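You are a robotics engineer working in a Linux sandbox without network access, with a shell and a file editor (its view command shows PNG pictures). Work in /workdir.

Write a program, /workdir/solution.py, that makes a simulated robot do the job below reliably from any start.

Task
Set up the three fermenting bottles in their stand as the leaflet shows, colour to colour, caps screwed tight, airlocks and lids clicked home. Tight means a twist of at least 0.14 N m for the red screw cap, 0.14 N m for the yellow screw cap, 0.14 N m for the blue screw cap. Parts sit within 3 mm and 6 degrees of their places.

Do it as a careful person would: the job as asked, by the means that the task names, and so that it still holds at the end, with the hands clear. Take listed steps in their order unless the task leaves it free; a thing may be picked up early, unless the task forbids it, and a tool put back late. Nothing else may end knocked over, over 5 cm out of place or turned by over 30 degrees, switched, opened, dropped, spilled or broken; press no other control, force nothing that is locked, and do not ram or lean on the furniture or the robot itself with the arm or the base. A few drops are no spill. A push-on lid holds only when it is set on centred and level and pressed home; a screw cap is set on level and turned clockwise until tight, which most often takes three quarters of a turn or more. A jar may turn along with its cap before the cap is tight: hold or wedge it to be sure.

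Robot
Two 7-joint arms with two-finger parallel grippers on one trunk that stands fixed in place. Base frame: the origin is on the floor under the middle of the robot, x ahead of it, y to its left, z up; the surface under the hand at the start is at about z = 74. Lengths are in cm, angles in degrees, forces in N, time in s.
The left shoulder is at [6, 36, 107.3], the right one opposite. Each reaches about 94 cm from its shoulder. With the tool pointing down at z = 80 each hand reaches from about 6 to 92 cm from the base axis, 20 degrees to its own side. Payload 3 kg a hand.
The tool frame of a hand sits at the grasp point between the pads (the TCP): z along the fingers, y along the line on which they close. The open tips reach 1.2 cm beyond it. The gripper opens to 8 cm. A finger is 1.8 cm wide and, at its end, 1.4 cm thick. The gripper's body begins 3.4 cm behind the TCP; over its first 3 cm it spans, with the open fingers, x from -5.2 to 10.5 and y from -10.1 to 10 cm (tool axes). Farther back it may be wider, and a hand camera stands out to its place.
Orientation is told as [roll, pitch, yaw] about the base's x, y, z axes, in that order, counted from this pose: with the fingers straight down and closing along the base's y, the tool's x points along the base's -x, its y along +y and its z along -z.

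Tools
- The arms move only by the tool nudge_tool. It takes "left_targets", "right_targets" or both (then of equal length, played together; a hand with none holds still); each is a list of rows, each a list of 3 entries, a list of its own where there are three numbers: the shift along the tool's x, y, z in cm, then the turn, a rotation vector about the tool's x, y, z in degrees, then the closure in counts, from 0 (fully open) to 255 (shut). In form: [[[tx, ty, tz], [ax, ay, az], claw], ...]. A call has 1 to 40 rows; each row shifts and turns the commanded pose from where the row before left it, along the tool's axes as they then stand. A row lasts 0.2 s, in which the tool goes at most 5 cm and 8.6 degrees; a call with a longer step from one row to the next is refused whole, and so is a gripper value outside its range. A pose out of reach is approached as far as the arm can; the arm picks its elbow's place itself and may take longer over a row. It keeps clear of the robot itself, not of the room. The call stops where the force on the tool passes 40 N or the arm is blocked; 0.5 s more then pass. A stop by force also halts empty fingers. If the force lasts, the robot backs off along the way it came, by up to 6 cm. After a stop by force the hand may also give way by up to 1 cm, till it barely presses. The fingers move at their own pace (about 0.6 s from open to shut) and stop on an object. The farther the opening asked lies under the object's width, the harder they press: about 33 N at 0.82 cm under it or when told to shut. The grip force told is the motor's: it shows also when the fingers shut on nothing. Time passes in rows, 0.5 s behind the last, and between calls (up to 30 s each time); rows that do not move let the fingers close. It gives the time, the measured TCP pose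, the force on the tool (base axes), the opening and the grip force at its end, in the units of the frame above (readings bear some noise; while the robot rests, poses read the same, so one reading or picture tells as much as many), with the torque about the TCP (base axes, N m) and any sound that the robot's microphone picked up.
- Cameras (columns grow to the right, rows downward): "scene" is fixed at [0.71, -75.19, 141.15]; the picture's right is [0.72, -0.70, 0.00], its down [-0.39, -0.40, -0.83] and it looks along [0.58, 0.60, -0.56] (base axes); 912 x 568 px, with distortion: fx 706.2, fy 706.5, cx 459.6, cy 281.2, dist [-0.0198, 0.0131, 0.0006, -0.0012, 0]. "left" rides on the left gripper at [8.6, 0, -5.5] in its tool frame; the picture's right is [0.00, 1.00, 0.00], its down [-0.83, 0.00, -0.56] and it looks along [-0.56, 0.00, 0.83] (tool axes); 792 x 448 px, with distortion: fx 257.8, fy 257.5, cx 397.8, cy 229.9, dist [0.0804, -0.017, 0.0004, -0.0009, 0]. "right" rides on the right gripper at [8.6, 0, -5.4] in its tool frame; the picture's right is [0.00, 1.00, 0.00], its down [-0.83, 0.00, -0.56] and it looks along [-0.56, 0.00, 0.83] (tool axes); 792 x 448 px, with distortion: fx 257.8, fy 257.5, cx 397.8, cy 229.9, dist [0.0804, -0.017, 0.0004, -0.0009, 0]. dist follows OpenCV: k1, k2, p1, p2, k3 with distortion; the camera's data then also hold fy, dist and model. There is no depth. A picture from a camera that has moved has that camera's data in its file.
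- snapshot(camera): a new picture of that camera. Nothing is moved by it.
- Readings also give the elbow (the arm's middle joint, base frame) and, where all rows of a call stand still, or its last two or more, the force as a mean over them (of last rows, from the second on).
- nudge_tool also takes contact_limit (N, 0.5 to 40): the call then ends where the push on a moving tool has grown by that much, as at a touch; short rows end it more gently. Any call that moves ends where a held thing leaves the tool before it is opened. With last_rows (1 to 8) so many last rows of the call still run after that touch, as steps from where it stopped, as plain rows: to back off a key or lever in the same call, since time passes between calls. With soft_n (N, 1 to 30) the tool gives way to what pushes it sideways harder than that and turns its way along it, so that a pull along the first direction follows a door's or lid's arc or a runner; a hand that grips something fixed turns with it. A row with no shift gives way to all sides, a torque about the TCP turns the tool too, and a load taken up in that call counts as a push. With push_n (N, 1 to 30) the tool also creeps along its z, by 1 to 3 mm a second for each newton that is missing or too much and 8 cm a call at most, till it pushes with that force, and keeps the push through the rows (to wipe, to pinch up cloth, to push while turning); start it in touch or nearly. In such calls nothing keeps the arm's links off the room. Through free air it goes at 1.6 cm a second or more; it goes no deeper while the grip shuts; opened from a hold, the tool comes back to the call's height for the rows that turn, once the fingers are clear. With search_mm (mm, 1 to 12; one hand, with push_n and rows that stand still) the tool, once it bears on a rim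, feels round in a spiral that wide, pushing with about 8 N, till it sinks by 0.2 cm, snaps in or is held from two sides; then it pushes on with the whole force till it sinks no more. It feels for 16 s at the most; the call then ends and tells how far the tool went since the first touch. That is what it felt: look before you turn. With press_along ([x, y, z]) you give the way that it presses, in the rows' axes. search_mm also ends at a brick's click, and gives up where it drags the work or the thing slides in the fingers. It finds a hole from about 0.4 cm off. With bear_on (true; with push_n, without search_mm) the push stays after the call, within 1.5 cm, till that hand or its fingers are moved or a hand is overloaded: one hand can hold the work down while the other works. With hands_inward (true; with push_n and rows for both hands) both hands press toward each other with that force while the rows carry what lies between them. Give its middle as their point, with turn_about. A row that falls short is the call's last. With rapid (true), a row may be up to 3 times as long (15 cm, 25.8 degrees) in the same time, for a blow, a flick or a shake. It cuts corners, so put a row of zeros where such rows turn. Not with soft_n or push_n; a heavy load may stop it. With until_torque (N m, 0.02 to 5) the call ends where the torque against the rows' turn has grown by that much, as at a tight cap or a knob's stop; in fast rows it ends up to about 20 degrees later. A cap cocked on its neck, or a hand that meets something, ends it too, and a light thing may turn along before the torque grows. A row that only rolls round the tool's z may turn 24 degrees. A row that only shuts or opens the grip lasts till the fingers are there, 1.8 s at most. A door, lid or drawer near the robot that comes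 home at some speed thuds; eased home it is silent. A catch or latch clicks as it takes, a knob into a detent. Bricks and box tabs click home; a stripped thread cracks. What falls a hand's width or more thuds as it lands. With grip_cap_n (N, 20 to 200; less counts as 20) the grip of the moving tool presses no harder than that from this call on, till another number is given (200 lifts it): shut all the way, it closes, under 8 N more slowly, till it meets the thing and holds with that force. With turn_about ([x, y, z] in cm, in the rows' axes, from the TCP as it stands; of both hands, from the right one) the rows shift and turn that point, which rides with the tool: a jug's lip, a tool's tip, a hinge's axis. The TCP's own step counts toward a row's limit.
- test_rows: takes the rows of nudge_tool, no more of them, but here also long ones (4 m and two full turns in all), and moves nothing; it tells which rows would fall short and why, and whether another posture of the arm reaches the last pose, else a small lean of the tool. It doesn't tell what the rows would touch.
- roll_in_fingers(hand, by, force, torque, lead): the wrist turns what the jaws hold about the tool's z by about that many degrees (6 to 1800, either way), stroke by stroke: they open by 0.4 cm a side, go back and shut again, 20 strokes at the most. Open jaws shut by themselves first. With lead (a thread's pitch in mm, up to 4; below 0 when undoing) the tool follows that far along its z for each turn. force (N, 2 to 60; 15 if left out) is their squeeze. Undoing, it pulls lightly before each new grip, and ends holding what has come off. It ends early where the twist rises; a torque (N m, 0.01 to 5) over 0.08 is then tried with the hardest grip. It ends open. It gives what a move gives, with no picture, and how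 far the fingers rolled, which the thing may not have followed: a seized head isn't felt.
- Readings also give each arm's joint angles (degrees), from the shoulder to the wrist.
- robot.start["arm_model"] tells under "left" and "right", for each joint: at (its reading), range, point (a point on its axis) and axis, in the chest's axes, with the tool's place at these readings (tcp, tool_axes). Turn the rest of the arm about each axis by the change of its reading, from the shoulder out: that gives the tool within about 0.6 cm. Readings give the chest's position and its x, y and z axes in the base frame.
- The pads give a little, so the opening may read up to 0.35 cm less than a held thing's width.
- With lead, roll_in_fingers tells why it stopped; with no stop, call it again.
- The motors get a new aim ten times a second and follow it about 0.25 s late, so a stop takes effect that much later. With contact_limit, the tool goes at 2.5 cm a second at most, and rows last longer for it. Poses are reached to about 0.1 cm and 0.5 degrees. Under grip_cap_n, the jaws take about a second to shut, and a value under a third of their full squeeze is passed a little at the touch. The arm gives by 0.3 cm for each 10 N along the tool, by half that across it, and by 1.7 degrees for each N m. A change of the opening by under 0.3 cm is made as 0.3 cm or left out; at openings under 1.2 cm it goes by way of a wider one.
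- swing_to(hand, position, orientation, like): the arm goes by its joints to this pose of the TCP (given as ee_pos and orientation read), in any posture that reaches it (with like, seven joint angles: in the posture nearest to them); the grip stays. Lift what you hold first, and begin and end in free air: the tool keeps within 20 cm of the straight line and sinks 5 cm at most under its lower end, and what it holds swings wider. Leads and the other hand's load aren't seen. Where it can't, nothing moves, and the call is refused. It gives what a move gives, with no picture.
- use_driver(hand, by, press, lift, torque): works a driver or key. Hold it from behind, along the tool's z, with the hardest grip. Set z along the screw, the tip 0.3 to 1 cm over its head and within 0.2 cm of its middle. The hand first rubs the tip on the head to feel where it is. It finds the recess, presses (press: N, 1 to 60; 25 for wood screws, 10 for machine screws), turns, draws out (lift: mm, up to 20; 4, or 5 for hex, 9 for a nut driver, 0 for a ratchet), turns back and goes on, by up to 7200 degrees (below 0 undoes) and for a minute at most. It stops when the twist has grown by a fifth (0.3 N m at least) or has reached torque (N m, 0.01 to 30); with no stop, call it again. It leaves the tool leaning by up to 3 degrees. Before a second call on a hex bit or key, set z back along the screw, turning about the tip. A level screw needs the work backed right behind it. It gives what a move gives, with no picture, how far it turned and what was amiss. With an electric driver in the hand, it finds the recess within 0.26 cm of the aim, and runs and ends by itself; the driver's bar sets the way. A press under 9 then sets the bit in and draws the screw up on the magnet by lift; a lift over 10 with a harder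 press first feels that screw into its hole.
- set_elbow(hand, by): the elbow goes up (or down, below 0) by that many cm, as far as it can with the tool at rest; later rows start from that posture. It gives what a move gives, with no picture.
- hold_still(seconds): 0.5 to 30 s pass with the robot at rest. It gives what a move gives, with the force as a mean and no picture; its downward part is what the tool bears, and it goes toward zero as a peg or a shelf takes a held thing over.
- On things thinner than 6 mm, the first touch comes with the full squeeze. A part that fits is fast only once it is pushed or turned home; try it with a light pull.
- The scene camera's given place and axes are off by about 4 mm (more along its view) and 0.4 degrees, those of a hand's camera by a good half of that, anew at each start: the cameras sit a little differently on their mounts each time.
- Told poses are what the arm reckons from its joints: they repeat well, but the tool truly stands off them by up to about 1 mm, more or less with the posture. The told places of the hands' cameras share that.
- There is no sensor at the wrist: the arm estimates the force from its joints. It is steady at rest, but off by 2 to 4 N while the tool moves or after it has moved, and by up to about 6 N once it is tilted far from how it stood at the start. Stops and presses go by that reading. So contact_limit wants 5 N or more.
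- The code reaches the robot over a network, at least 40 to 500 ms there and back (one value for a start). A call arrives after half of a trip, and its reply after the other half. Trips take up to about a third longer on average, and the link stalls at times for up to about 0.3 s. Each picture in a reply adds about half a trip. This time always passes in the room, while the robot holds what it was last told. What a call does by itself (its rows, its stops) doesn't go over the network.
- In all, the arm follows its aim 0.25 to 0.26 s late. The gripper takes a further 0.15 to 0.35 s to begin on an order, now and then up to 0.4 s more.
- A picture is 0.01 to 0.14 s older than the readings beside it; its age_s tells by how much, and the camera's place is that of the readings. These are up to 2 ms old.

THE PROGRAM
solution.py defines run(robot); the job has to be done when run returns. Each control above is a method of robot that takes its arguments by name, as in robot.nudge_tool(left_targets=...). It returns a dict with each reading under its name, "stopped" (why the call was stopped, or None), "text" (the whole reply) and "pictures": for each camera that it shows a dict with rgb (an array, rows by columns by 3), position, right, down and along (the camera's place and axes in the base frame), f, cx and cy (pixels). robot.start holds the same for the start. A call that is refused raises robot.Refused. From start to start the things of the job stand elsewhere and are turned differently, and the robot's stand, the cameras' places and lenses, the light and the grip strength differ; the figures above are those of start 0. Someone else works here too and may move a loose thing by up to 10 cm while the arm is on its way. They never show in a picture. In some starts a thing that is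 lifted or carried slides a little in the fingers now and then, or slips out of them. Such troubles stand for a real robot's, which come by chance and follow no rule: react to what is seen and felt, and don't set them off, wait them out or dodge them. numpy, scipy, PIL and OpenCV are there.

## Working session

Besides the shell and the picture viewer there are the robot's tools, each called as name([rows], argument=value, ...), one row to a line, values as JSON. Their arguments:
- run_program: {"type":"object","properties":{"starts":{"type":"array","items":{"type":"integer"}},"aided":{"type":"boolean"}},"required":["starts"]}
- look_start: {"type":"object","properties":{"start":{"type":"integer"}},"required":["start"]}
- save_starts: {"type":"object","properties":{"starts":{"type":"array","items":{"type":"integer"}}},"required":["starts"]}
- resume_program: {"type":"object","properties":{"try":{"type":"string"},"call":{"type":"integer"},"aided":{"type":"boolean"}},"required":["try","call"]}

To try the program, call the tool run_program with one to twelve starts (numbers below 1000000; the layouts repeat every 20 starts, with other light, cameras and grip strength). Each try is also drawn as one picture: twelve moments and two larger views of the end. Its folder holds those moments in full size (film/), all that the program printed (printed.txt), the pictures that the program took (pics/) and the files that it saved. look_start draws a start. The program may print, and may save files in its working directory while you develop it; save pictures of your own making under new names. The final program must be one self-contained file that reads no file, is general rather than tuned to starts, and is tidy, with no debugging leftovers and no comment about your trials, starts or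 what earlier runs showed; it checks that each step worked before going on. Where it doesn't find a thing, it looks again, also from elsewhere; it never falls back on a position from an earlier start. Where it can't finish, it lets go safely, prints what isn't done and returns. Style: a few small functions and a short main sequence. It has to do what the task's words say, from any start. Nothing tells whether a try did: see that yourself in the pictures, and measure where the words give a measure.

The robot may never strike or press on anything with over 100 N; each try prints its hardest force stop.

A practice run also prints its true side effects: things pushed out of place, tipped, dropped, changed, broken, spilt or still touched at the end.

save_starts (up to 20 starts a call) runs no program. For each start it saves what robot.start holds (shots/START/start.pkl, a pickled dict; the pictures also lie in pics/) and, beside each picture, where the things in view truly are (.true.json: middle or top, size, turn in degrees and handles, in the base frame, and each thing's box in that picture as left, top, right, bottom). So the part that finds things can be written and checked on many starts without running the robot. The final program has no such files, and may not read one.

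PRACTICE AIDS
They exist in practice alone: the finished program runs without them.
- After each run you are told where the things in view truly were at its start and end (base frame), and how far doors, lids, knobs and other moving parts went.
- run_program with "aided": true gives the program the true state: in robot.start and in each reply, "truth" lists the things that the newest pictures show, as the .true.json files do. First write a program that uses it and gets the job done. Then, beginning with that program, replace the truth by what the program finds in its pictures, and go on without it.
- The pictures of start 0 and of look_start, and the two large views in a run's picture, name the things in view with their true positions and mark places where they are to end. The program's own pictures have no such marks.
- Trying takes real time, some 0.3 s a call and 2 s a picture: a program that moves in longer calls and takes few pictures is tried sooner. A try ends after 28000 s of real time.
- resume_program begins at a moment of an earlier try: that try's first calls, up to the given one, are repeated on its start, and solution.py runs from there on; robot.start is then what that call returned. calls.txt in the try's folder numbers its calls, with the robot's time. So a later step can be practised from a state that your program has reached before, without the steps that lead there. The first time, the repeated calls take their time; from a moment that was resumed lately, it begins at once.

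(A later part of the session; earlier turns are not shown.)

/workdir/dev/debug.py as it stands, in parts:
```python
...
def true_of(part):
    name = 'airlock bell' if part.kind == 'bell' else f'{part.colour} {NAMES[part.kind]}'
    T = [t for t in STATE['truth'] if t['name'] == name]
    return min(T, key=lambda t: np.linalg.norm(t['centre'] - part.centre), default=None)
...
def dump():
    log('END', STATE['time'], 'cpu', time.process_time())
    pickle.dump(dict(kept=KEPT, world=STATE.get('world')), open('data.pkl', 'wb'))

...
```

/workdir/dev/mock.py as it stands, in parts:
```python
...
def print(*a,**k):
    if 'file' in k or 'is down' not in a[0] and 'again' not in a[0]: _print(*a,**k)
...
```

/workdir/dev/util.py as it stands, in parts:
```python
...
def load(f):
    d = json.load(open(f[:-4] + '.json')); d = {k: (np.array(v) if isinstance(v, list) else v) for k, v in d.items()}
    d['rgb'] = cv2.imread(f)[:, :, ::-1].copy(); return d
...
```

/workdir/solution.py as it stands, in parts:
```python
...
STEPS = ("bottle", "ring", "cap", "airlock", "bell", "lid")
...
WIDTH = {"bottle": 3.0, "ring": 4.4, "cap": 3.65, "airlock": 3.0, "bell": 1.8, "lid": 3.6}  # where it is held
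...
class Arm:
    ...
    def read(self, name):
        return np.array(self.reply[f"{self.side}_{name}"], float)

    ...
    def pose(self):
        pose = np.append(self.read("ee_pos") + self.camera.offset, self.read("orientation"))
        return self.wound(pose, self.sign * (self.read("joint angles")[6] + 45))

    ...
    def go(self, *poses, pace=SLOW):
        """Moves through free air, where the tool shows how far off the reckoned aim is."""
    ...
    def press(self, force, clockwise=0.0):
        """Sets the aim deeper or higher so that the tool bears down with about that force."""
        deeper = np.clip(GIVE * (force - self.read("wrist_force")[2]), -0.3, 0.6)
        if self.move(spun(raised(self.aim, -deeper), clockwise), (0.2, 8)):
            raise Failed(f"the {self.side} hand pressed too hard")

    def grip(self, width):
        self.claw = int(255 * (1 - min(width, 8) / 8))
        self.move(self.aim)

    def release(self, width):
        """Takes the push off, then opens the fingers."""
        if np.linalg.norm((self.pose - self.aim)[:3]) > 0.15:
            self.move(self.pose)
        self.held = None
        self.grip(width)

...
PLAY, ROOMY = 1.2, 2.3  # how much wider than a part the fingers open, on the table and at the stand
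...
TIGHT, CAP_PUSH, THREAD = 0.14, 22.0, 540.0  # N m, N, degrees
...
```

View /tmp/a.png

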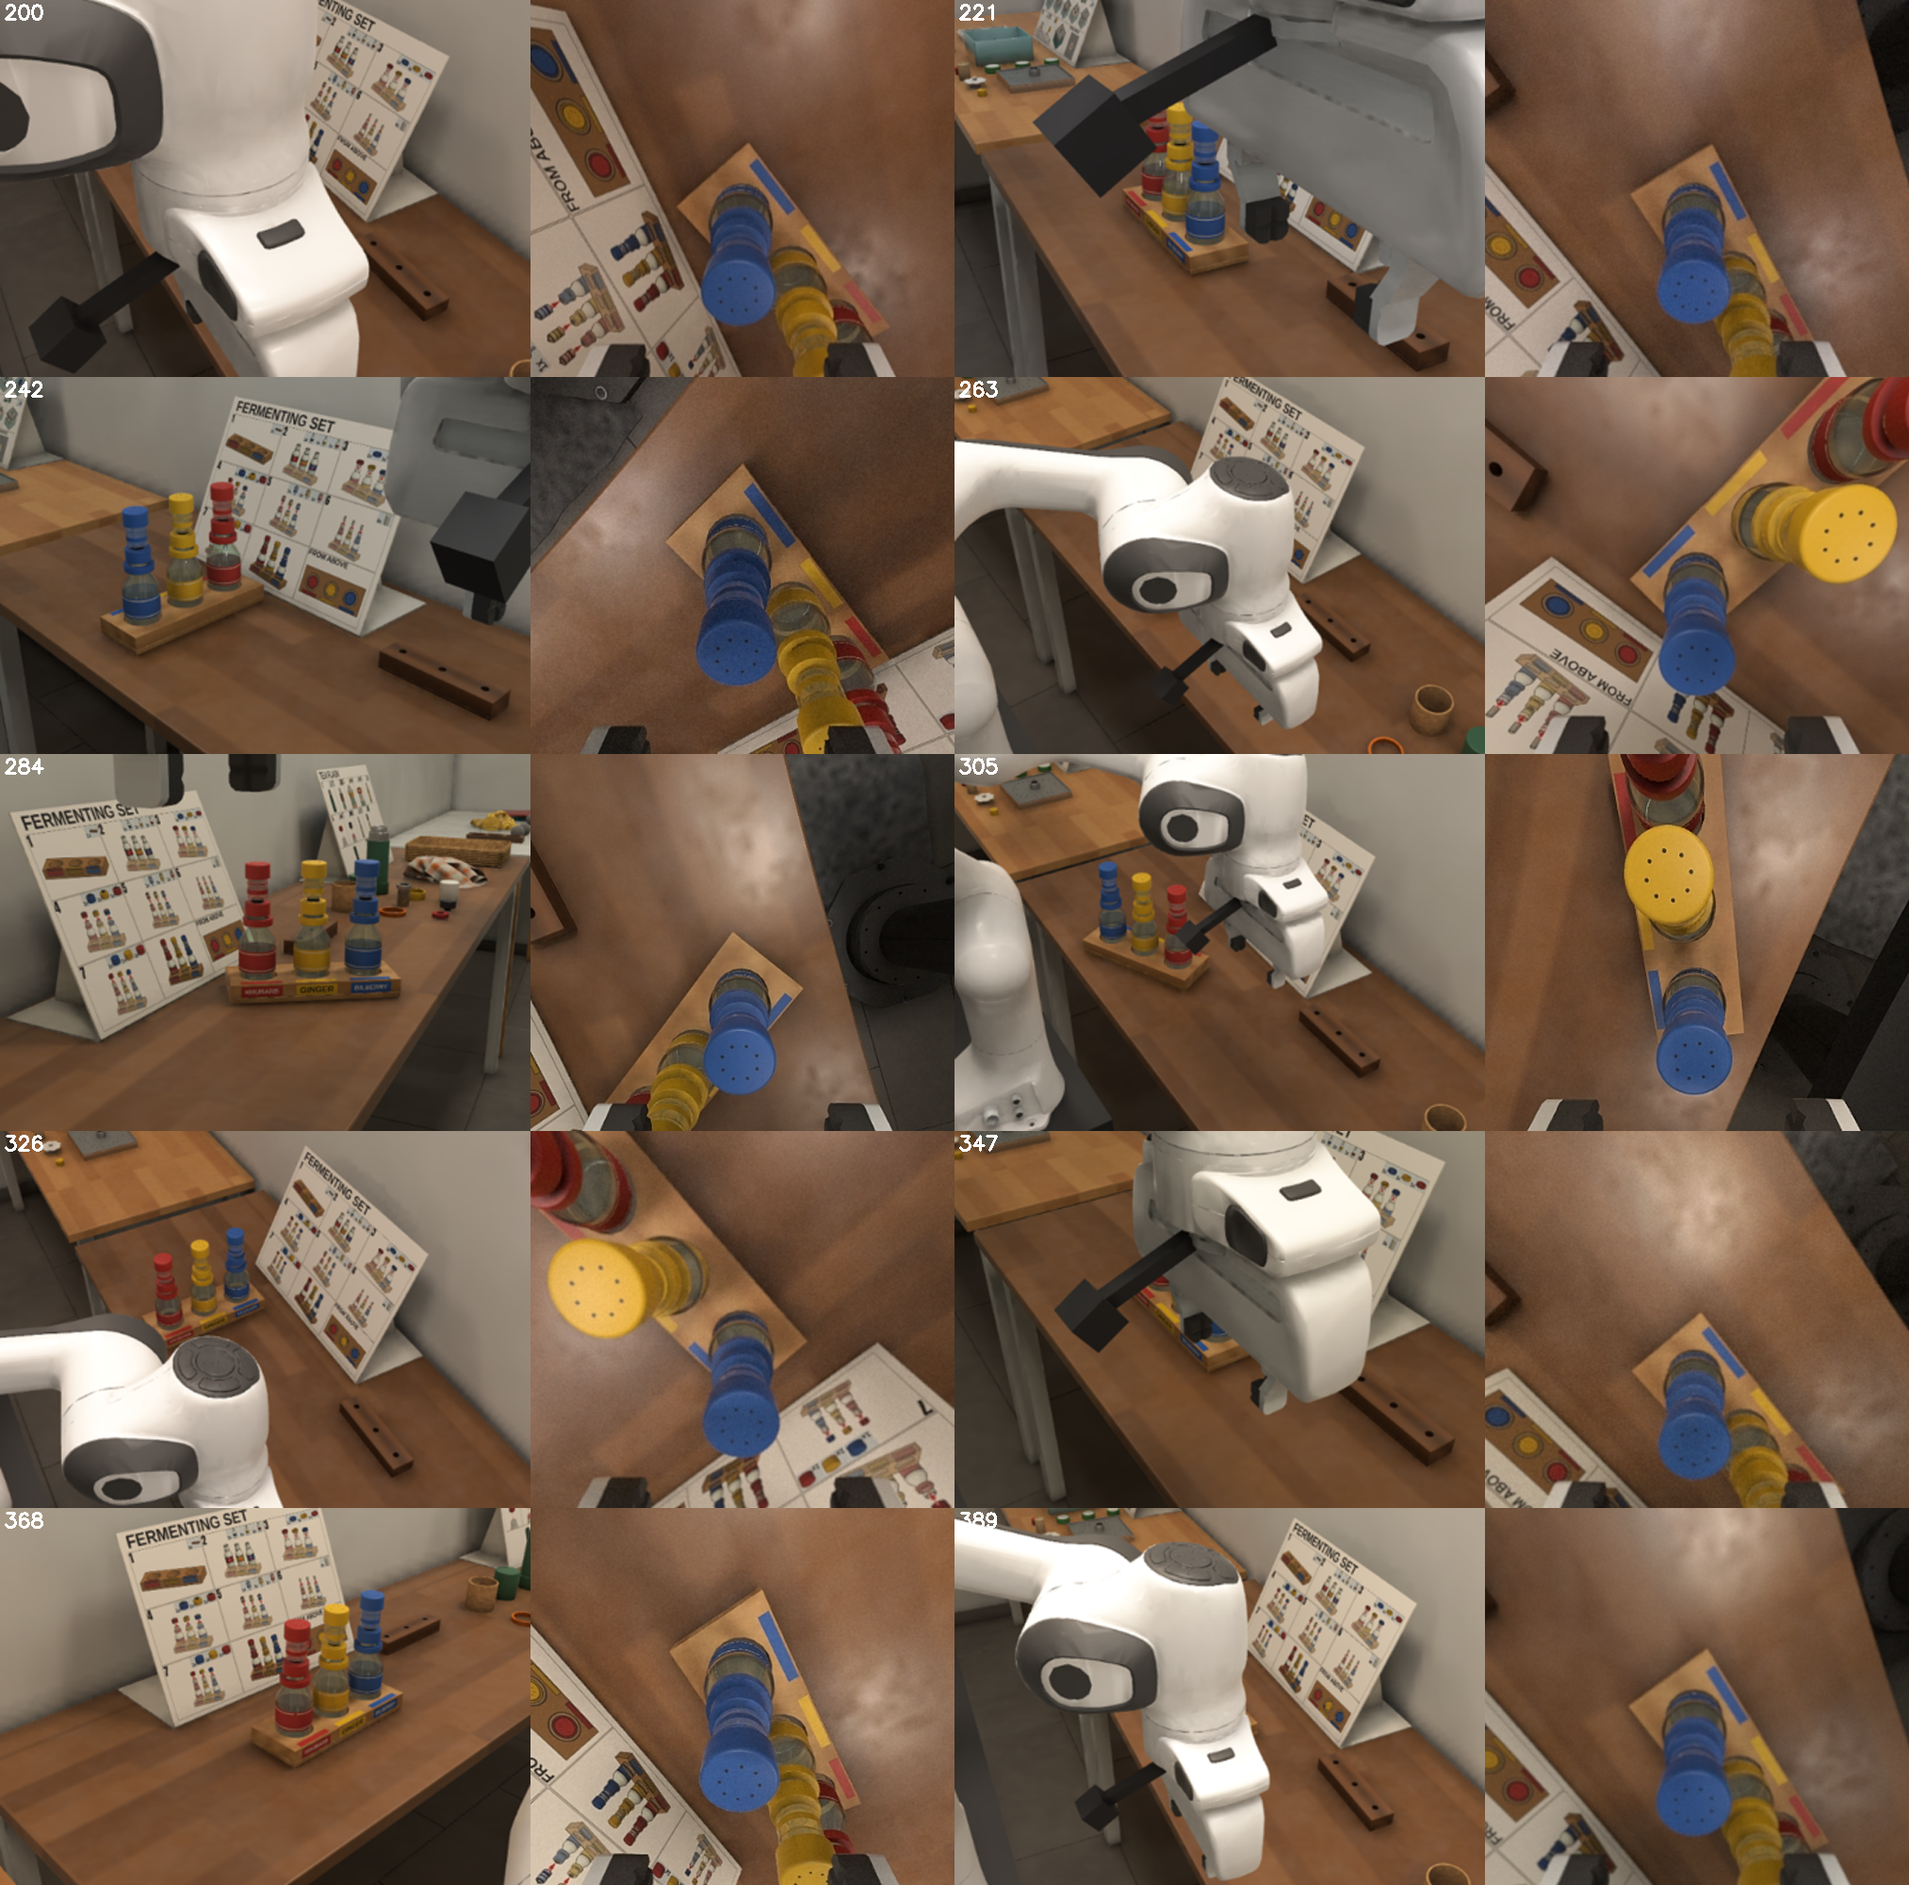

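```bash
cd /workdir && cp solution.py dev/solution_final_030.py && cat dev/resume.py; head -3 runs/030_start326/calls.txt | cut -c1-300; awk '{print}' runs/030_start326/calls.txt | sed -n 290,400p | cut -c1-200
```

```text
# resume.py RUN nthLOOSE y,r,b  -> writes dev/x6.py, a practice harness that carries on from a saved moment
from n2 import *
import base64
run,nth,counts=sys.argv[1],int(sys.argv[2]),eval(sys.argv[3])
D,w=rebuild(run,nth,counts); l=int(run.split('start')[1])%20
st=pickle.load(open(f'/workdir/shots/{l}/start.pkl','rb'))
S=dict(W=D['world'],white={k['side']:k['white'] for k in D['kept']},model=st['arm_model'],chest=st['chest position'],home={a:list(st[a+'_joint angles']) for a in('left','right')},counts=counts)
open('x6.py','w').write(f'''import base64
S=pickle.loads(base64.b64decode({base64.b64encode(pickle.dumps(S))!r}))
_Arm=Arm
def Arm(robot,side):
    robot.start.setdefault('arm_model',S['model']); robot.start.setdefault('chest position',S['chest'])
    robot.start['pictures']={{side:dict(rgb=np.ones((448,792,3)))}}
    a=_Arm(robot,side); a.camera.white=S['white'][side]; a.camera.fix,a.camera.offset=S['W']['cams'][side]; a.home=S['home'][side]; a.aim=a.pose
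    return a
def survey(arms):
    W=S['W']; w=World(Stand(*W['stand']),W['leaflet'],W['wall'],W['clutter']); w.loose=[Part(*p) for p in W['loose']]; w.find_spots(); STATE['world']=W
    for c,n in zip(COLOURS,S['counts']):
        for k in STEPS[:n]: w.stacks[c].append(w.seat(k,c))
    w.loose=[]; w.find_parts(tour(arms,0),True); note_loose(w)
    return w
def make_room(*a): pass
def tighten(*a): pass
STEPS_={sys.argv[4]!r}
_mount=mount
def mount(arms,world,kind,colour):
    if kind in STEPS_ and len(world.stacks[colour])==STEPS.index(kind): _mount(arms,world,kind,colour)
''')
1 1.2 s nudge_tool
2 3.6 s nudge_tool
3 4.6 s nudge_tool
290 461.6 s nudge_tool
291 463.4 s nudge_tool
292 464.3 s nudge_tool
293 465.5 s nudge_tool
294 467.4 s nudge_tool
295 467.5 s snapshot
296 468.0 s test_rows
297 468.2 s test_rows
298 469.2 s nudge_tool
299 469.3 s test_rows
300 470.9 s nudge_tool
301 475.5 s nudge_tool
302 479.1 s nudge_tool
303 479.2 s snapshot
304 480.1 s nudge_tool
305 483.3 s nudge_tool
306 485.0 s nudge_tool
307 486.8 s nudge_tool
308 487.0 s test_rows
309 487.2 s test_rows
310 488.6 s nudge_tool
311 490.6 s nudge_tool
312 492.6 s nudge_tool
313 492.7 s snapshot
314 494.1 s nudge_tool
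315 496.1 s nudge_tool
316 497.3 s nudge_tool
317 498.5 s nudge_tool
318 500.3 s nudge_tool
319 500.4 s snapshot
320 501.4 s nudge_tool
321 501.5 s test_rows
322 502.7 s nudge_tool
323 507.9 s nudge_tool
324 509.5 s nudge_tool
325 509.6 s snapshot
326 510.9 s nudge_tool
327 513.0 s nudge_tool
328 514.7 s nudge_tool
329 515.9 s nudge_tool
330 517.1 s nudge_tool
331 518.9 s nudge_tool
332 520.8 s nudge_tool
333 522.6 s nudge_tool
334 524.4 s nudge_tool
335 526.2 s nudge_tool
336 528.0 s nudge_tool
337 528.8 s nudge_tool
338 530.0 s nudge_tool
339 537.8 s nudge_tool
340 539.5 s nudge_tool
341 540.7 s nudge_tool
342 541.9 s nudge_tool
343 543.7 s nudge_tool
344 545.5 s nudge_tool
345 547.3 s nudge_tool
346 549.1 s nudge_tool
347 550.9 s nudge_tool
348 552.7 s nudge_tool
349 553.7 s nudge_tool
350 554.7 s nudge_tool
351 562.3 s nudge_tool
352 564.0 s nudge_tool
353 565.2 s nudge_tool
354 566.2 s nudge_tool
355 568.0 s nudge_tool
356 569.8 s nudge_tool
357 571.6 s nudge_tool
358 573.4 s nudge_tool
359 575.2 s nudge_tool
360 577.0 s nudge_tool
361 577.8 s nudge_tool
362 578.8 s nudge_tool
363 580.6 s nudge_tool
364 580.7 s snapshot
365 581.2 s test_rows
366 582.8 s nudge_tool
367 586.6 s nudge_tool
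368 587.4 s nudge_tool
369 592.3 s swing_to
370 592.5 s test_rows
371 592.6 s test_rows
372 593.8 s nudge_tool
373 594.0 s test_rows
374 602.6 s nudge_tool
375 603.8 s nudge_tool
376 607.4 s nudge_tool
377 607.5 s snapshot
378 608.4 s nudge_tool
379 611.6 s nudge_tool
380 613.3 s nudge_tool
381 615.1 s nudge_tool
382 615.3 s test_rows
383 615.5 s test_rows
384 616.9 s nudge_tool
385 618.8 s nudge_tool
386 620.8 s nudge_tool
387 620.9 s snapshot
388 622.4 s nudge_tool
389 624.4 s nudge_tool
390 625.1 s nudge_tool
391 626.0 s nudge_tool
392 627.3 s nudge_tool
393 629.2 s nudge_tool
394 629.3 s snapshot
395 630.3 s swing_to
396 631.1 s nudge_tool
397 631.3 s test_rows
398 632.3 s nudge_tool
399 635.7 s nudge_tool
400 637.3 s nudge_tool
```

```bash
cd /workdir && export OMP_NUM_THREADS=1 && cat > dev/x7.py <<'E'
def stroke(arm, start, length):
    arm.go(start, start, pace=(1.2, 8))
    arm.grip(0)
    arm.press(CAP_PUSH)
    arm.press(CAP_PUSH)
    rows = []
    cap = STATE["cap"]
    while not rows or len(rows) < 28 and arm.pose[2] > start[2] - 0.55:
        arm.press(CAP_PUSH, length / 28)
        c, b = true_of(cap), true_of(replace(cap, kind='bottle'))
        rows.append([arm.read("ft_torque")[2], arm.read("wrist_force")[2], arm.pose[5] - arm.aim[5], arm.pose[2], arm.pose[2] - arm.aim[2],
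                     *((b['yaw'], (c['yaw'] - b['yaw']) % 360) if c and b else (np.nan, np.nan))])
    R = np.array(rows)
    STATE.setdefault("strokes", []).append((cap.colour, arm.side, length, R))
    pickle.dump(STATE["strokes"], open("strokes.pkl", "wb"))
    print("STROKE", cap.colour, arm.side, len(R), "tz %.3f +- %.3f  Fz %.1f  yawlag %.2f  zlag %.2f  z %.2f..%.2f" % (R[:,0].mean(), R[:,0].std(), R[:,1].mean(), R[:,2].mean(), R[:,4].mean(), R[0,3], R[-1,3]), R[0,5:], R[-1,5:])
    arm.release(WIDTH["cap"] + ROOMY)
    return 0.8 * len(R) * length / 28, R[:,0].mean()
_mount = mount
def mount(arms, world, kind, colour):
    if STEPS.index(kind) < 3: _mount(arms, world, kind, colour)
E
cat dev/build.py; python dev/build.py dev/x7.py && tail -5 solution.py
```

```text
import sys,os
text=''.join(open('/workdir/src/'+f).read() for f in sorted(os.listdir('/workdir/src')) if f.endswith('.py'))
if 'final' in sys.argv: text=''.join(l for l in text.splitlines(True) if not l.rstrip().endswith('# DBG'))
else: text+=open('/workdir/dev/debug.py').read()
for a in sys.argv[1:]:
    if a.endswith('.py'): text+='\n'+open(a).read()
open('/workdir/solution.py','w').write(text); compile(text,'s','exec'); print(len(text.splitlines()),'lines')
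1558 lines
    arm.release(WIDTH["cap"] + ROOMY)
    return 0.8 * len(R) * length / 28, R[:,0].mean()
_mount = mount
def mount(arms, world, kind, colour):
    if STEPS.index(kind) < 3: _mount(arms, world, kind, colour)
```

run_program(starts=[326,171,305], aided=true)

```text
start 326: the program ran to its end; ended at 1032 s after 758 calls; force stops 0; side effects: none; picture: runs/031_start326/film.png
truly, at the start (base frame, cm): bottle stand middle [59.2, 4.4, 75.5], turned 3.0 degrees; red brew bottle middle [71.0, 22.5, 80.3], turned -128.0 degrees; red neck ring middle [59.7, 29.2, 74.5], turned 59.0 degrees; airlock bell middle [69.1, -12.6, 75.5], turned 30.0 degrees; yellow brew bottle middle [55.6, 37.6, 80.3], turned 22.0 degrees; yellow neck ring middle [43.3, -11.1, 74.5], turned 38.0 degrees; airlock bell middle [65.7, -32.3, 75.5], turned 170.0 degrees; blue brew bottle middle [48.8, 28.3, 80.3], turned -104.0 degrees; blue neck ring middle [74.3, 35.1, 74.5], turned 74.0 degrees; airlock bell middle [63.8, -5.1, 75.5], turned -139.0 degrees; red screw cap middle [45.9, 21.0, 75.1], turned -119.0 degrees; red airlock middle [79.2, -51.5, 75.5], turned -170.0 degrees; red vented lid middle [52.2, -17.0, 75.0], turned -10.0 degrees; yellow screw cap middle [51.8, 14.4, 75.1], turned 5.0 degrees; yellow airlock middle [70.1, -6.4, 75.5], turned -36.0 degrees; yellow vented lid middle [63.4, -54.5, 75.0], turned -120.0 degrees
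truly, at the end (base frame, cm): bottle stand middle [59.4, 4.5, 75.5], turned 3.0 degrees; red brew bottle middle [51.5, 4.2, 81.3], turned 66.0 degrees; red neck ring middle [51.5, 4.2, 85.2], turned -107.0 degrees; airlock bell middle [69.1, -12.6, 75.5], turned 30.0 degrees; yellow brew bottle middle [59.5, 4.6, 81.3], turned 125.0 degrees; yellow neck ring middle [59.5, 4.6, 85.2], turned -98.0 degrees; airlock bell middle [65.7, -32.3, 75.5], turned 170.0 degrees; blue brew bottle middle [67.5, 4.8, 81.3], turned -1.0 degrees; blue neck ring middle [67.5, 4.9, 85.2], turned -152.0 degrees; airlock bell middle [63.8, -5.1, 75.5], turned -139.0 degrees; red screw cap middle [51.5, 4.2, 87.4], turned 175.0 degrees; red airlock middle [79.2, -51.5, 75.5], turned -170.0 degrees; red vented lid middle [52.2, -17.0, 75.0], turned -10.0 degrees; yellow screw cap middle [59.5, 4.6, 87.4], turned -102.0 degrees; yellow airlock middle [70.1, -6.4, 75.5], turned -36.0 degrees; yellow vented lid middle [63.4, -54.5, 75.0], turned -120.0 degrees
STROKE yellow right 28 tz -0.062 +- 0.065  Fz 21.8  yawlag 0.08  zlag 1.17  z 88.17..87.85 [-48. 303.] [-51.  36.]
STROKE yellow right 28 tz -0.058 +- 0.087  Fz 21.4  yawlag 0.31  zlag 1.26  z 88.21..87.40 [-52.  27.] [-56. 133.]
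STROKE yellow right 28 tz 0.210 +- 0.097  Fz 21.6  yawlag 0.53  zlag 1.20  z 87.55..87.48 [-58. 133.] [ 34. 133.]
STROKE yellow right 28 tz 0.172 +- 0.105  Fz 21.8  yawlag 0.43  zlag 1.17  z 87.62..87.48 [ 32. 133.] [125. 133.]
the yellow cap is tight (0.23 N m)
STROKE red right 28 tz -0.089 +- 0.079  Fz 21.7  yawlag 0.29  zlag 1.03  z 88.16..87.83 [-99. 280.] [-102.   11.]
STROKE red right 28 tz -0.061 +- 0.092  Fz 21.7  yawlag 0.08  zlag 1.19  z 87.94..87.67 [-101.    6.] [-113.  109.]
STROKE red right 28 tz 0.105 +- 0.066  Fz 21.8  yawlag 0.38  zlag 1.09  z 87.57..87.49 [-115.  110.] [-23. 109.]
STROKE red right 28 tz 0.183 +- 0.083  Fz 21.7  yawlag 0.55  zlag 1.06  z 87.49..87.47 [-24. 109.] [ 66. 110.]
the red cap is tight (0.27 N m)
STROKE blue left 28 tz 0.090 +- 0.046  Fz 21.5  yawlag 0.16  zlag 1.23  z 88.16..87.83 [nan nan] [nan nan]
STROKE blue left 28 tz 0.144 +- 0.117  Fz 21.7  yawlag 0.11  zlag 1.28  z 88.11..87.76 [nan nan] [nan nan]
STROKE blue left 28 tz 0.226 +- 0.065  Fz 21.8  yawlag 0.32  zlag 1.19  z 87.52..87.46 [nan nan] [nan nan]
STROKE blue left 5 tz 0.306 +- 0.048  Fz 20.4  yawlag 0.27  zlag 1.15  z 87.67..87.28 [nan nan] [nan nan]
STROKE blue left 28 tz 0.284 +- 0.057  Fz 21.9  yawlag 0.29  zlag 1.24  z 87.70..87.45 [nan nan] [nan nan]
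the blue cap is tight (0.19 N m)

start 171: the program ran to its end; ended at 1120 s after 743 calls; force stops 0; side effects: none; picture: runs/031_start171/film.png
truly, at the start (base frame, cm): bottle stand middle [60.7, -3.9, 75.5], turned -140.0 degrees; red brew bottle middle [52.6, 15.5, 80.3], turned -178.0 degrees; red neck ring middle [74.7, 42.9, 74.5], turned 20.0 degrees; airlock bell middle [53.4, -26.7, 75.5], turned 44.0 degrees; yellow brew bottle middle [58.9, 40.1, 80.3], turned 103.0 degrees; yellow neck ring middle [60.6, 14.3, 74.5], turned 60.0 degrees; airlock bell middle [50.2, -20.1, 75.5], turned -78.0 degrees; blue brew bottle middle [84.7, 35.7, 80.3], turned -26.0 degrees; blue neck ring middle [70.1, 20.5, 74.5], turned -146.0 degrees; airlock bell middle [72.1, -18.7, 75.5], turned -15.0 degrees; red screw cap middle [53.0, 27.9, 75.1], turned 179.0 degrees; red airlock middle [53.1, -39.2, 75.5], turned -156.0 degrees; red vented lid middle [63.6, -35.9, 75.0], turned -61.0 degrees; yellow screw cap middle [48.6, 37.3, 75.1], turned -65.0 degrees; yellow airlock middle [51.7, -32.0, 75.5], turned -176.0 degrees; yellow vented lid middle [65.3, -19.5, 75.0], turned 27.0 degrees
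truly, at the end (base frame, cm): bottle stand middle [60.8, -4.0, 75.5], turned -141.0 degrees; red brew bottle middle [67.1, 1.1, 81.3], turned -32.0 degrees; red neck ring middle [67.1, 1.1, 85.2], turned 148.0 degrees; airlock bell middle [53.4, -26.7, 75.5], turned 44.0 degrees; yellow brew bottle middle [60.8, -4.1, 81.3], turned -158.0 degrees; yellow neck ring middle [60.8, -4.2, 85.2], turned -161.0 degrees; airlock bell middle [50.2, -20.1, 75.5], turned -78.0 degrees; blue brew bottle middle [54.7, -9.1, 81.3], turned 6.0 degrees; blue neck ring middle [54.7, -9.1, 85.2], turned -25.0 degrees; airlock bell middle [72.1, -18.7, 75.5], turned -15.0 degrees; red screw cap middle [67.1, 1.1, 87.4], turned 75.0 degrees; red airlock middle [53.1, -39.2, 75.5], turned -156.0 degrees; red vented lid middle [63.6, -35.9, 75.0], turned -61.0 degrees; yellow screw cap middle [60.8, -4.1, 87.4], turned -176.0 degrees; yellow airlock middle [51.7, -32.0, 75.5], turned -176.0 degrees; yellow vented lid middle [65.3, -19.5, 75.0], turned 27.0 degrees
STROKE yellow left 28 tz -0.056 +- 0.062  Fz 21.7  yawlag 0.09  zlag 1.24  z 88.17..87.94 [ 53. 152.] [ 51. 245.]
STROKE yellow left 28 tz -0.025 +- 0.093  Fz 21.6  yawlag -0.01  zlag 1.18  z 87.91..87.59 [ 51. 235.] [ 34. 342.]
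STROKE yellow left 28 tz 0.164 +- 0.081  Fz 22.0  yawlag 0.50  zlag 1.24  z 87.82..87.80 [ 24. 342.] [114. 342.]
STROKE yellow left 28 tz 0.244 +- 0.098  Fz 21.9  yawlag 0.83  zlag 1.19  z 87.72..87.73 [107. 342.] [-158.  342.]
the yellow cap is tight (0.30 N m)
STROKE red left 28 tz -0.060 +- 0.044  Fz 21.8  yawlag 0.23  zlag 1.22  z 88.23..87.95 [172. 277.] [169.  10.]
STROKE red left 28 tz -0.039 +- 0.093  Fz 21.8  yawlag 0.17  zlag 1.25  z 87.97..87.73 [169. 359.] [152. 106.]
STROKE red left 28 tz 0.169 +- 0.064  Fz 21.9  yawlag 0.63  zlag 1.36  z 87.79..87.75 [149. 106.] [-120.  106.]
STROKE red left 28 tz 0.105 +- 0.057  Fz 21.9  yawlag 0.61  zlag 1.29  z 87.74..87.70 [-128.  107.] [-32. 106.]
the red cap is tight (0.17 N m)
STROKE blue left 28 tz -0.036 +- 0.061  Fz 21.8  yawlag 0.20  zlag 1.14  z 88.23..87.99 [nan nan] [nan nan]
STROKE blue left 28 tz -0.025 +- 0.085  Fz 21.9  yawlag 0.23  zlag 1.06  z 88.00..87.79 [nan nan] [nan nan]
STROKE blue left 28 tz 0.169 +- 0.066  Fz 22.1  yawlag 0.40  zlag 1.17  z 87.85..87.82 [nan nan] [nan nan]
STROKE blue left 28 tz 0.145 +- 0.049  Fz 22.0  yawlag 0.45  zlag 1.17  z 87.75..87.74 [nan nan] [nan nan]
the blue cap is tight (0.18 N m)

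start 305: the program ran to its end; ended at 1086 s after 765 calls; force stops 0; side effects: none; picture: runs/031_start305/film.png
truly, at the start (base frame, cm): bottle stand middle [40.1, -15.0, 75.5], turned 117.0 degrees; red brew bottle middle [54.9, -22.1, 80.3], turned -23.0 degrees; red neck ring middle [58.1, 11.5, 74.5], turned -42.0 degrees; airlock bell middle [35.2, -64.9, 75.5], turned -105.0 degrees; yellow brew bottle middle [69.0, 16.8, 80.3], turned -21.0 degrees; yellow neck ring middle [54.5, -12.6, 74.5], turned -140.0 degrees; airlock bell middle [50.5, -54.0, 75.5], turned 145.0 degrees; blue brew bottle middle [55.5, -3.1, 80.3], turned -173.0 degrees; blue neck ring middle [49.9, 13.5, 74.5], turned 50.0 degrees; airlock bell middle [38.7, -32.4, 75.5], turned -31.0 degrees; red screw cap middle [42.7, 11.2, 75.1], turned 125.0 degrees; red airlock middle [68.2, -65.4, 75.5], turned 118.0 degrees; red vented lid middle [47.0, -34.5, 75.0], turned 180.0 degrees; yellow screw cap middle [40.5, 17.7, 75.1], turned 94.0 degrees; yellow airlock middle [60.2, -70.7, 75.5], turned -115.0 degrees; yellow vented lid middle [35.5, -47.8, 75.0], turned -60.0 degrees
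truly, at the end (base frame, cm): bottle stand middle [40.3, -15.1, 75.5], turned 117.0 degrees; red brew bottle middle [44.1, -22.2, 81.3], turned 107.0 degrees; red neck ring middle [44.0, -22.2, 85.2], turned 100.0 degrees; airlock bell middle [35.2, -64.9, 75.5], turned -105.0 degrees; yellow brew bottle middle [40.4, -15.1, 81.3], turned 132.0 degrees; yellow neck ring middle [40.5, -15.0, 85.2], turned 2.0 degrees; airlock bell middle [50.5, -54.0, 75.5], turned 145.0 degrees; blue brew bottle middle [36.8, -7.9, 81.3], turned -79.0 degrees; blue neck ring middle [36.8, -7.9, 85.2], turned -107.0 degrees; airlock bell middle [38.7, -32.4, 75.5], turned -31.0 degrees; red screw cap middle [44.1, -22.2, 87.4], turned 136.0 degrees; red airlock middle [68.2, -65.4, 75.5], turned 118.0 degrees; red vented lid middle [47.0, -34.5, 75.0], turned 180.0 degrees; yellow screw cap middle [40.4, -15.1, 87.4], turned 117.0 degrees; yellow airlock middle [60.2, -70.7, 75.5], turned -115.0 degrees; yellow vented lid middle [35.5, -47.8, 75.0], turned -60.0 degrees
STROKE yellow left 28 tz -0.004 +- 0.053  Fz 21.7  yawlag -0.09  zlag 1.01  z 88.14..87.84 [-91. 155.] [-94. 249.]
STROKE yellow left 28 tz 0.040 +- 0.091  Fz 21.5  yawlag -0.02  zlag 1.16  z 88.07..87.66 [-94. 239.] [-110.  345.]
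STROKE yellow left 28 tz 0.273 +- 0.111  Fz 22.0  yawlag 0.62  zlag 1.03  z 87.89..87.82 [-119.  344.] [-29. 345.]
STROKE yellow left 21 tz 0.270 +- 0.095  Fz 21.4  yawlag 0.50  zlag 0.96  z 87.46..87.27 [-30. 345.] [133. 345.]
the yellow cap is tight (0.27 N m)
STROKE red left 28 tz -0.047 +- 0.068  Fz 21.9  yawlag -0.03  zlag 1.14  z 88.10..87.85 [-83. 199.] [-84. 300.]
STROKE red left 28 tz -0.005 +- 0.082  Fz 21.6  yawlag 0.02  zlag 1.21  z 88.09..87.61 [-83. 290.] [-86.  37.]
STROKE red left 28 tz 0.165 +- 0.096  Fz 22.0  yawlag 0.68  zlag 1.38  z 88.05..88.05 [-87.  32.] [16. 29.]
STROKE red left 28 tz 0.171 +- 0.094  Fz 22.0  yawlag 0.41  zlag 1.11  z 87.72..87.69 [ 8. 28.] [108.  28.]
the red cap is tight (0.22 N m)
STROKE blue left 28 tz -0.014 +- 0.077  Fz 21.6  yawlag 0.12  zlag 0.92  z 88.24..87.86 [nan nan] [nan nan]
STROKE blue left 28 tz 0.013 +- 0.109  Fz 21.8  yawlag 0.02  zlag 0.96  z 88.23..87.99 [nan nan] [nan nan]
STROKE blue left 28 tz 0.184 +- 0.084  Fz 22.0  yawlag 0.28  zlag 0.94  z 88.03..87.98 [nan nan] [nan nan]
STROKE blue left 28 tz 0.216 +- 0.078  Fz 22.1  yawlag 0.20  zlag 0.96  z 88.04..88.01 [nan nan] [nan nan]
the blue cap is tight (0.23 N m)
```

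```bash
cd /workdir && export OMP_NUM_THREADS=1 && python - <<'E'
import pickle,glob,numpy as np
np.set_printoptions(precision=2,suppress=True,linewidth=200)
A=[]
for f in sorted(glob.glob('runs/031_*/strokes.pkl')):
    S=pickle.load(open(f,'rb'))
    for col in ('yellow','red','blue'):
        Rs=[s[3] for s in S if s[0]==col]; L=[s[2] for s in S if s[0]==col][0]
        base=Rs[0]
        tight=[r[:,0]-base[:len(r),0] for r in Rs[2:]]
        t=np.concatenate(tight)
        sm=max(np.convolve(x,np.ones(7)/7,'valid').max() for x in tight if len(x)>7)
        print(f[5:17],col,L,'mean %.2f +- %.3f, best 70-degree mean %.2f'%(t.mean(),t.std()/len(t)**.5,sm))
        if np.isnan(base[0,6]): continue
        R=np.vstack(Rs); rel=-np.degrees(np.unwrap(np.radians(R[:,6]))); rel-=rel[-1]
        b=-np.degrees(np.unwrap(np.radians(R[:,5])))
        tz=np.concatenate([r[:,0]-base[:len(r),0] for r in Rs])
        A.append(np.c_[rel,tz][28:])
        i=np.argmax(rel>-45); print('   rel',rel[i:i+10]); print('   bot',(b-b[i])[i:i+10]); print('   tz ',tz[i:i+10])
A=np.vstack(A)
for lo,hi in [(-270,-150),(-150,-60),(-60,-40),(-40,-30),(-30,-20),(-20,-10),(-10,-3),(-3,5)]:
    m=(A[:,0]>=lo)&(A[:,0]<hi); print(lo,hi,m.sum(),A[m,1].mean().round(3))
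E
```

```text
031_start171 yellow 280.0 mean 0.26 +- 0.017, best 70-degree mean 0.42
   rel [-43. -33. -23. -14.  -6.   0.   0.   0.   0.   0.]
   bot [ 0.  0.  0.  1.  2.  6. 16. 26. 36. 46.]
   tz  [0.08 0.17 0.02 0.07 0.33 0.22 0.26 0.09 0.16 0.2 ]
031_start171 red 280.0 mean 0.20 +- 0.011, best 70-degree mean 0.29
   rel [-35. -25. -15.  -6.   0.   0.   0.  -1.  -1.  -1.]
   bot [ 0.  0.  0.  1.  5. 15. 18. 28. 38. 48.]
   tz  [ 0.08 -0.03  0.16  0.15  0.33  0.17  0.21  0.23  0.19  0.25]
031_start171 blue 270.0 mean 0.19 +- 0.012, best 70-degree mean 0.23
031_start305 yellow 280.0 mean 0.28 +- 0.018, best 70-degree mean 0.37
   rel [-44. -34. -24. -15.  -6.   0.   0.   1.   1.   0.]
   bot [ 0.  0.  0.  1.  2.  5. 15. 24. 34. 44.]
   tz  [ 0.1  -0.14  0.05  0.15  0.1   0.33  0.31  0.28  0.12  0.21]
031_start305 red 270.0 mean 0.22 +- 0.014, best 70-degree mean 0.27
   rel [-35. -27. -18.  -9.  -4.  -1.   0.  -1.   0.  -1.]
   bot [ 0.  1.  1.  2.  3. 10. 19. 29. 38. 48.]
   tz  [-0.1   0.07  0.24 -0.01  0.23  0.17  0.07  0.14  0.28  0.31]
031_start305 blue 280.0 mean 0.21 +- 0.014, best 70-degree mean 0.31
031_start326 yellow 280.0 mean 0.25 +- 0.016, best 70-degree mean 0.36
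   rel [-39. -30. -20. -11.  -1.   0.   0.  -1.   0.   0.]
   bot [ 0.  1.  1.  1.  1.  3.  5. 15. 24. 34.]
   tz  [-0.1  -0.19  0.09  0.08  0.04  0.08  0.01  0.18  0.21  0.24]
031_start326 red 280.0 mean 0.23 +- 0.016, best 70-degree mean 0.35
   rel [-38. -28. -18.  -9.  -3.   1.   0.   0.   0.   0.]
   bot [ 0.  0.  0.  1.  4. 10. 12. 21. 31. 41.]
   tz  [0.11 0.14 0.07 0.19 0.32 0.24 0.19 0.29 0.25 0.27]
031_start326 blue 280.0 mean 0.17 +- 0.010, best 70-degree mean 0.25
-270 -150 68 -0.003
-150 -60 54 0.011
-60 -40 12 0.034
-40 -30 7 -0.024
-30 -20 5 0.05
-20 -10 7 0.123
-10 -3 7 0.187
-3 5 337 0.238
```

```bash
cd /workdir && python dev/build.py final && md5sum solution.py dev/solution_final_030.py runs/030_start200/solution.py
```

```text
1454 lines
d364debc4a371a745a1de35a97e65e20  solution.py
d364debc4a371a745a1de35a97e65e20  dev/solution_final_030.py
d364debc4a371a745a1de35a97e65e20  runs/030_start200/solution.py
```

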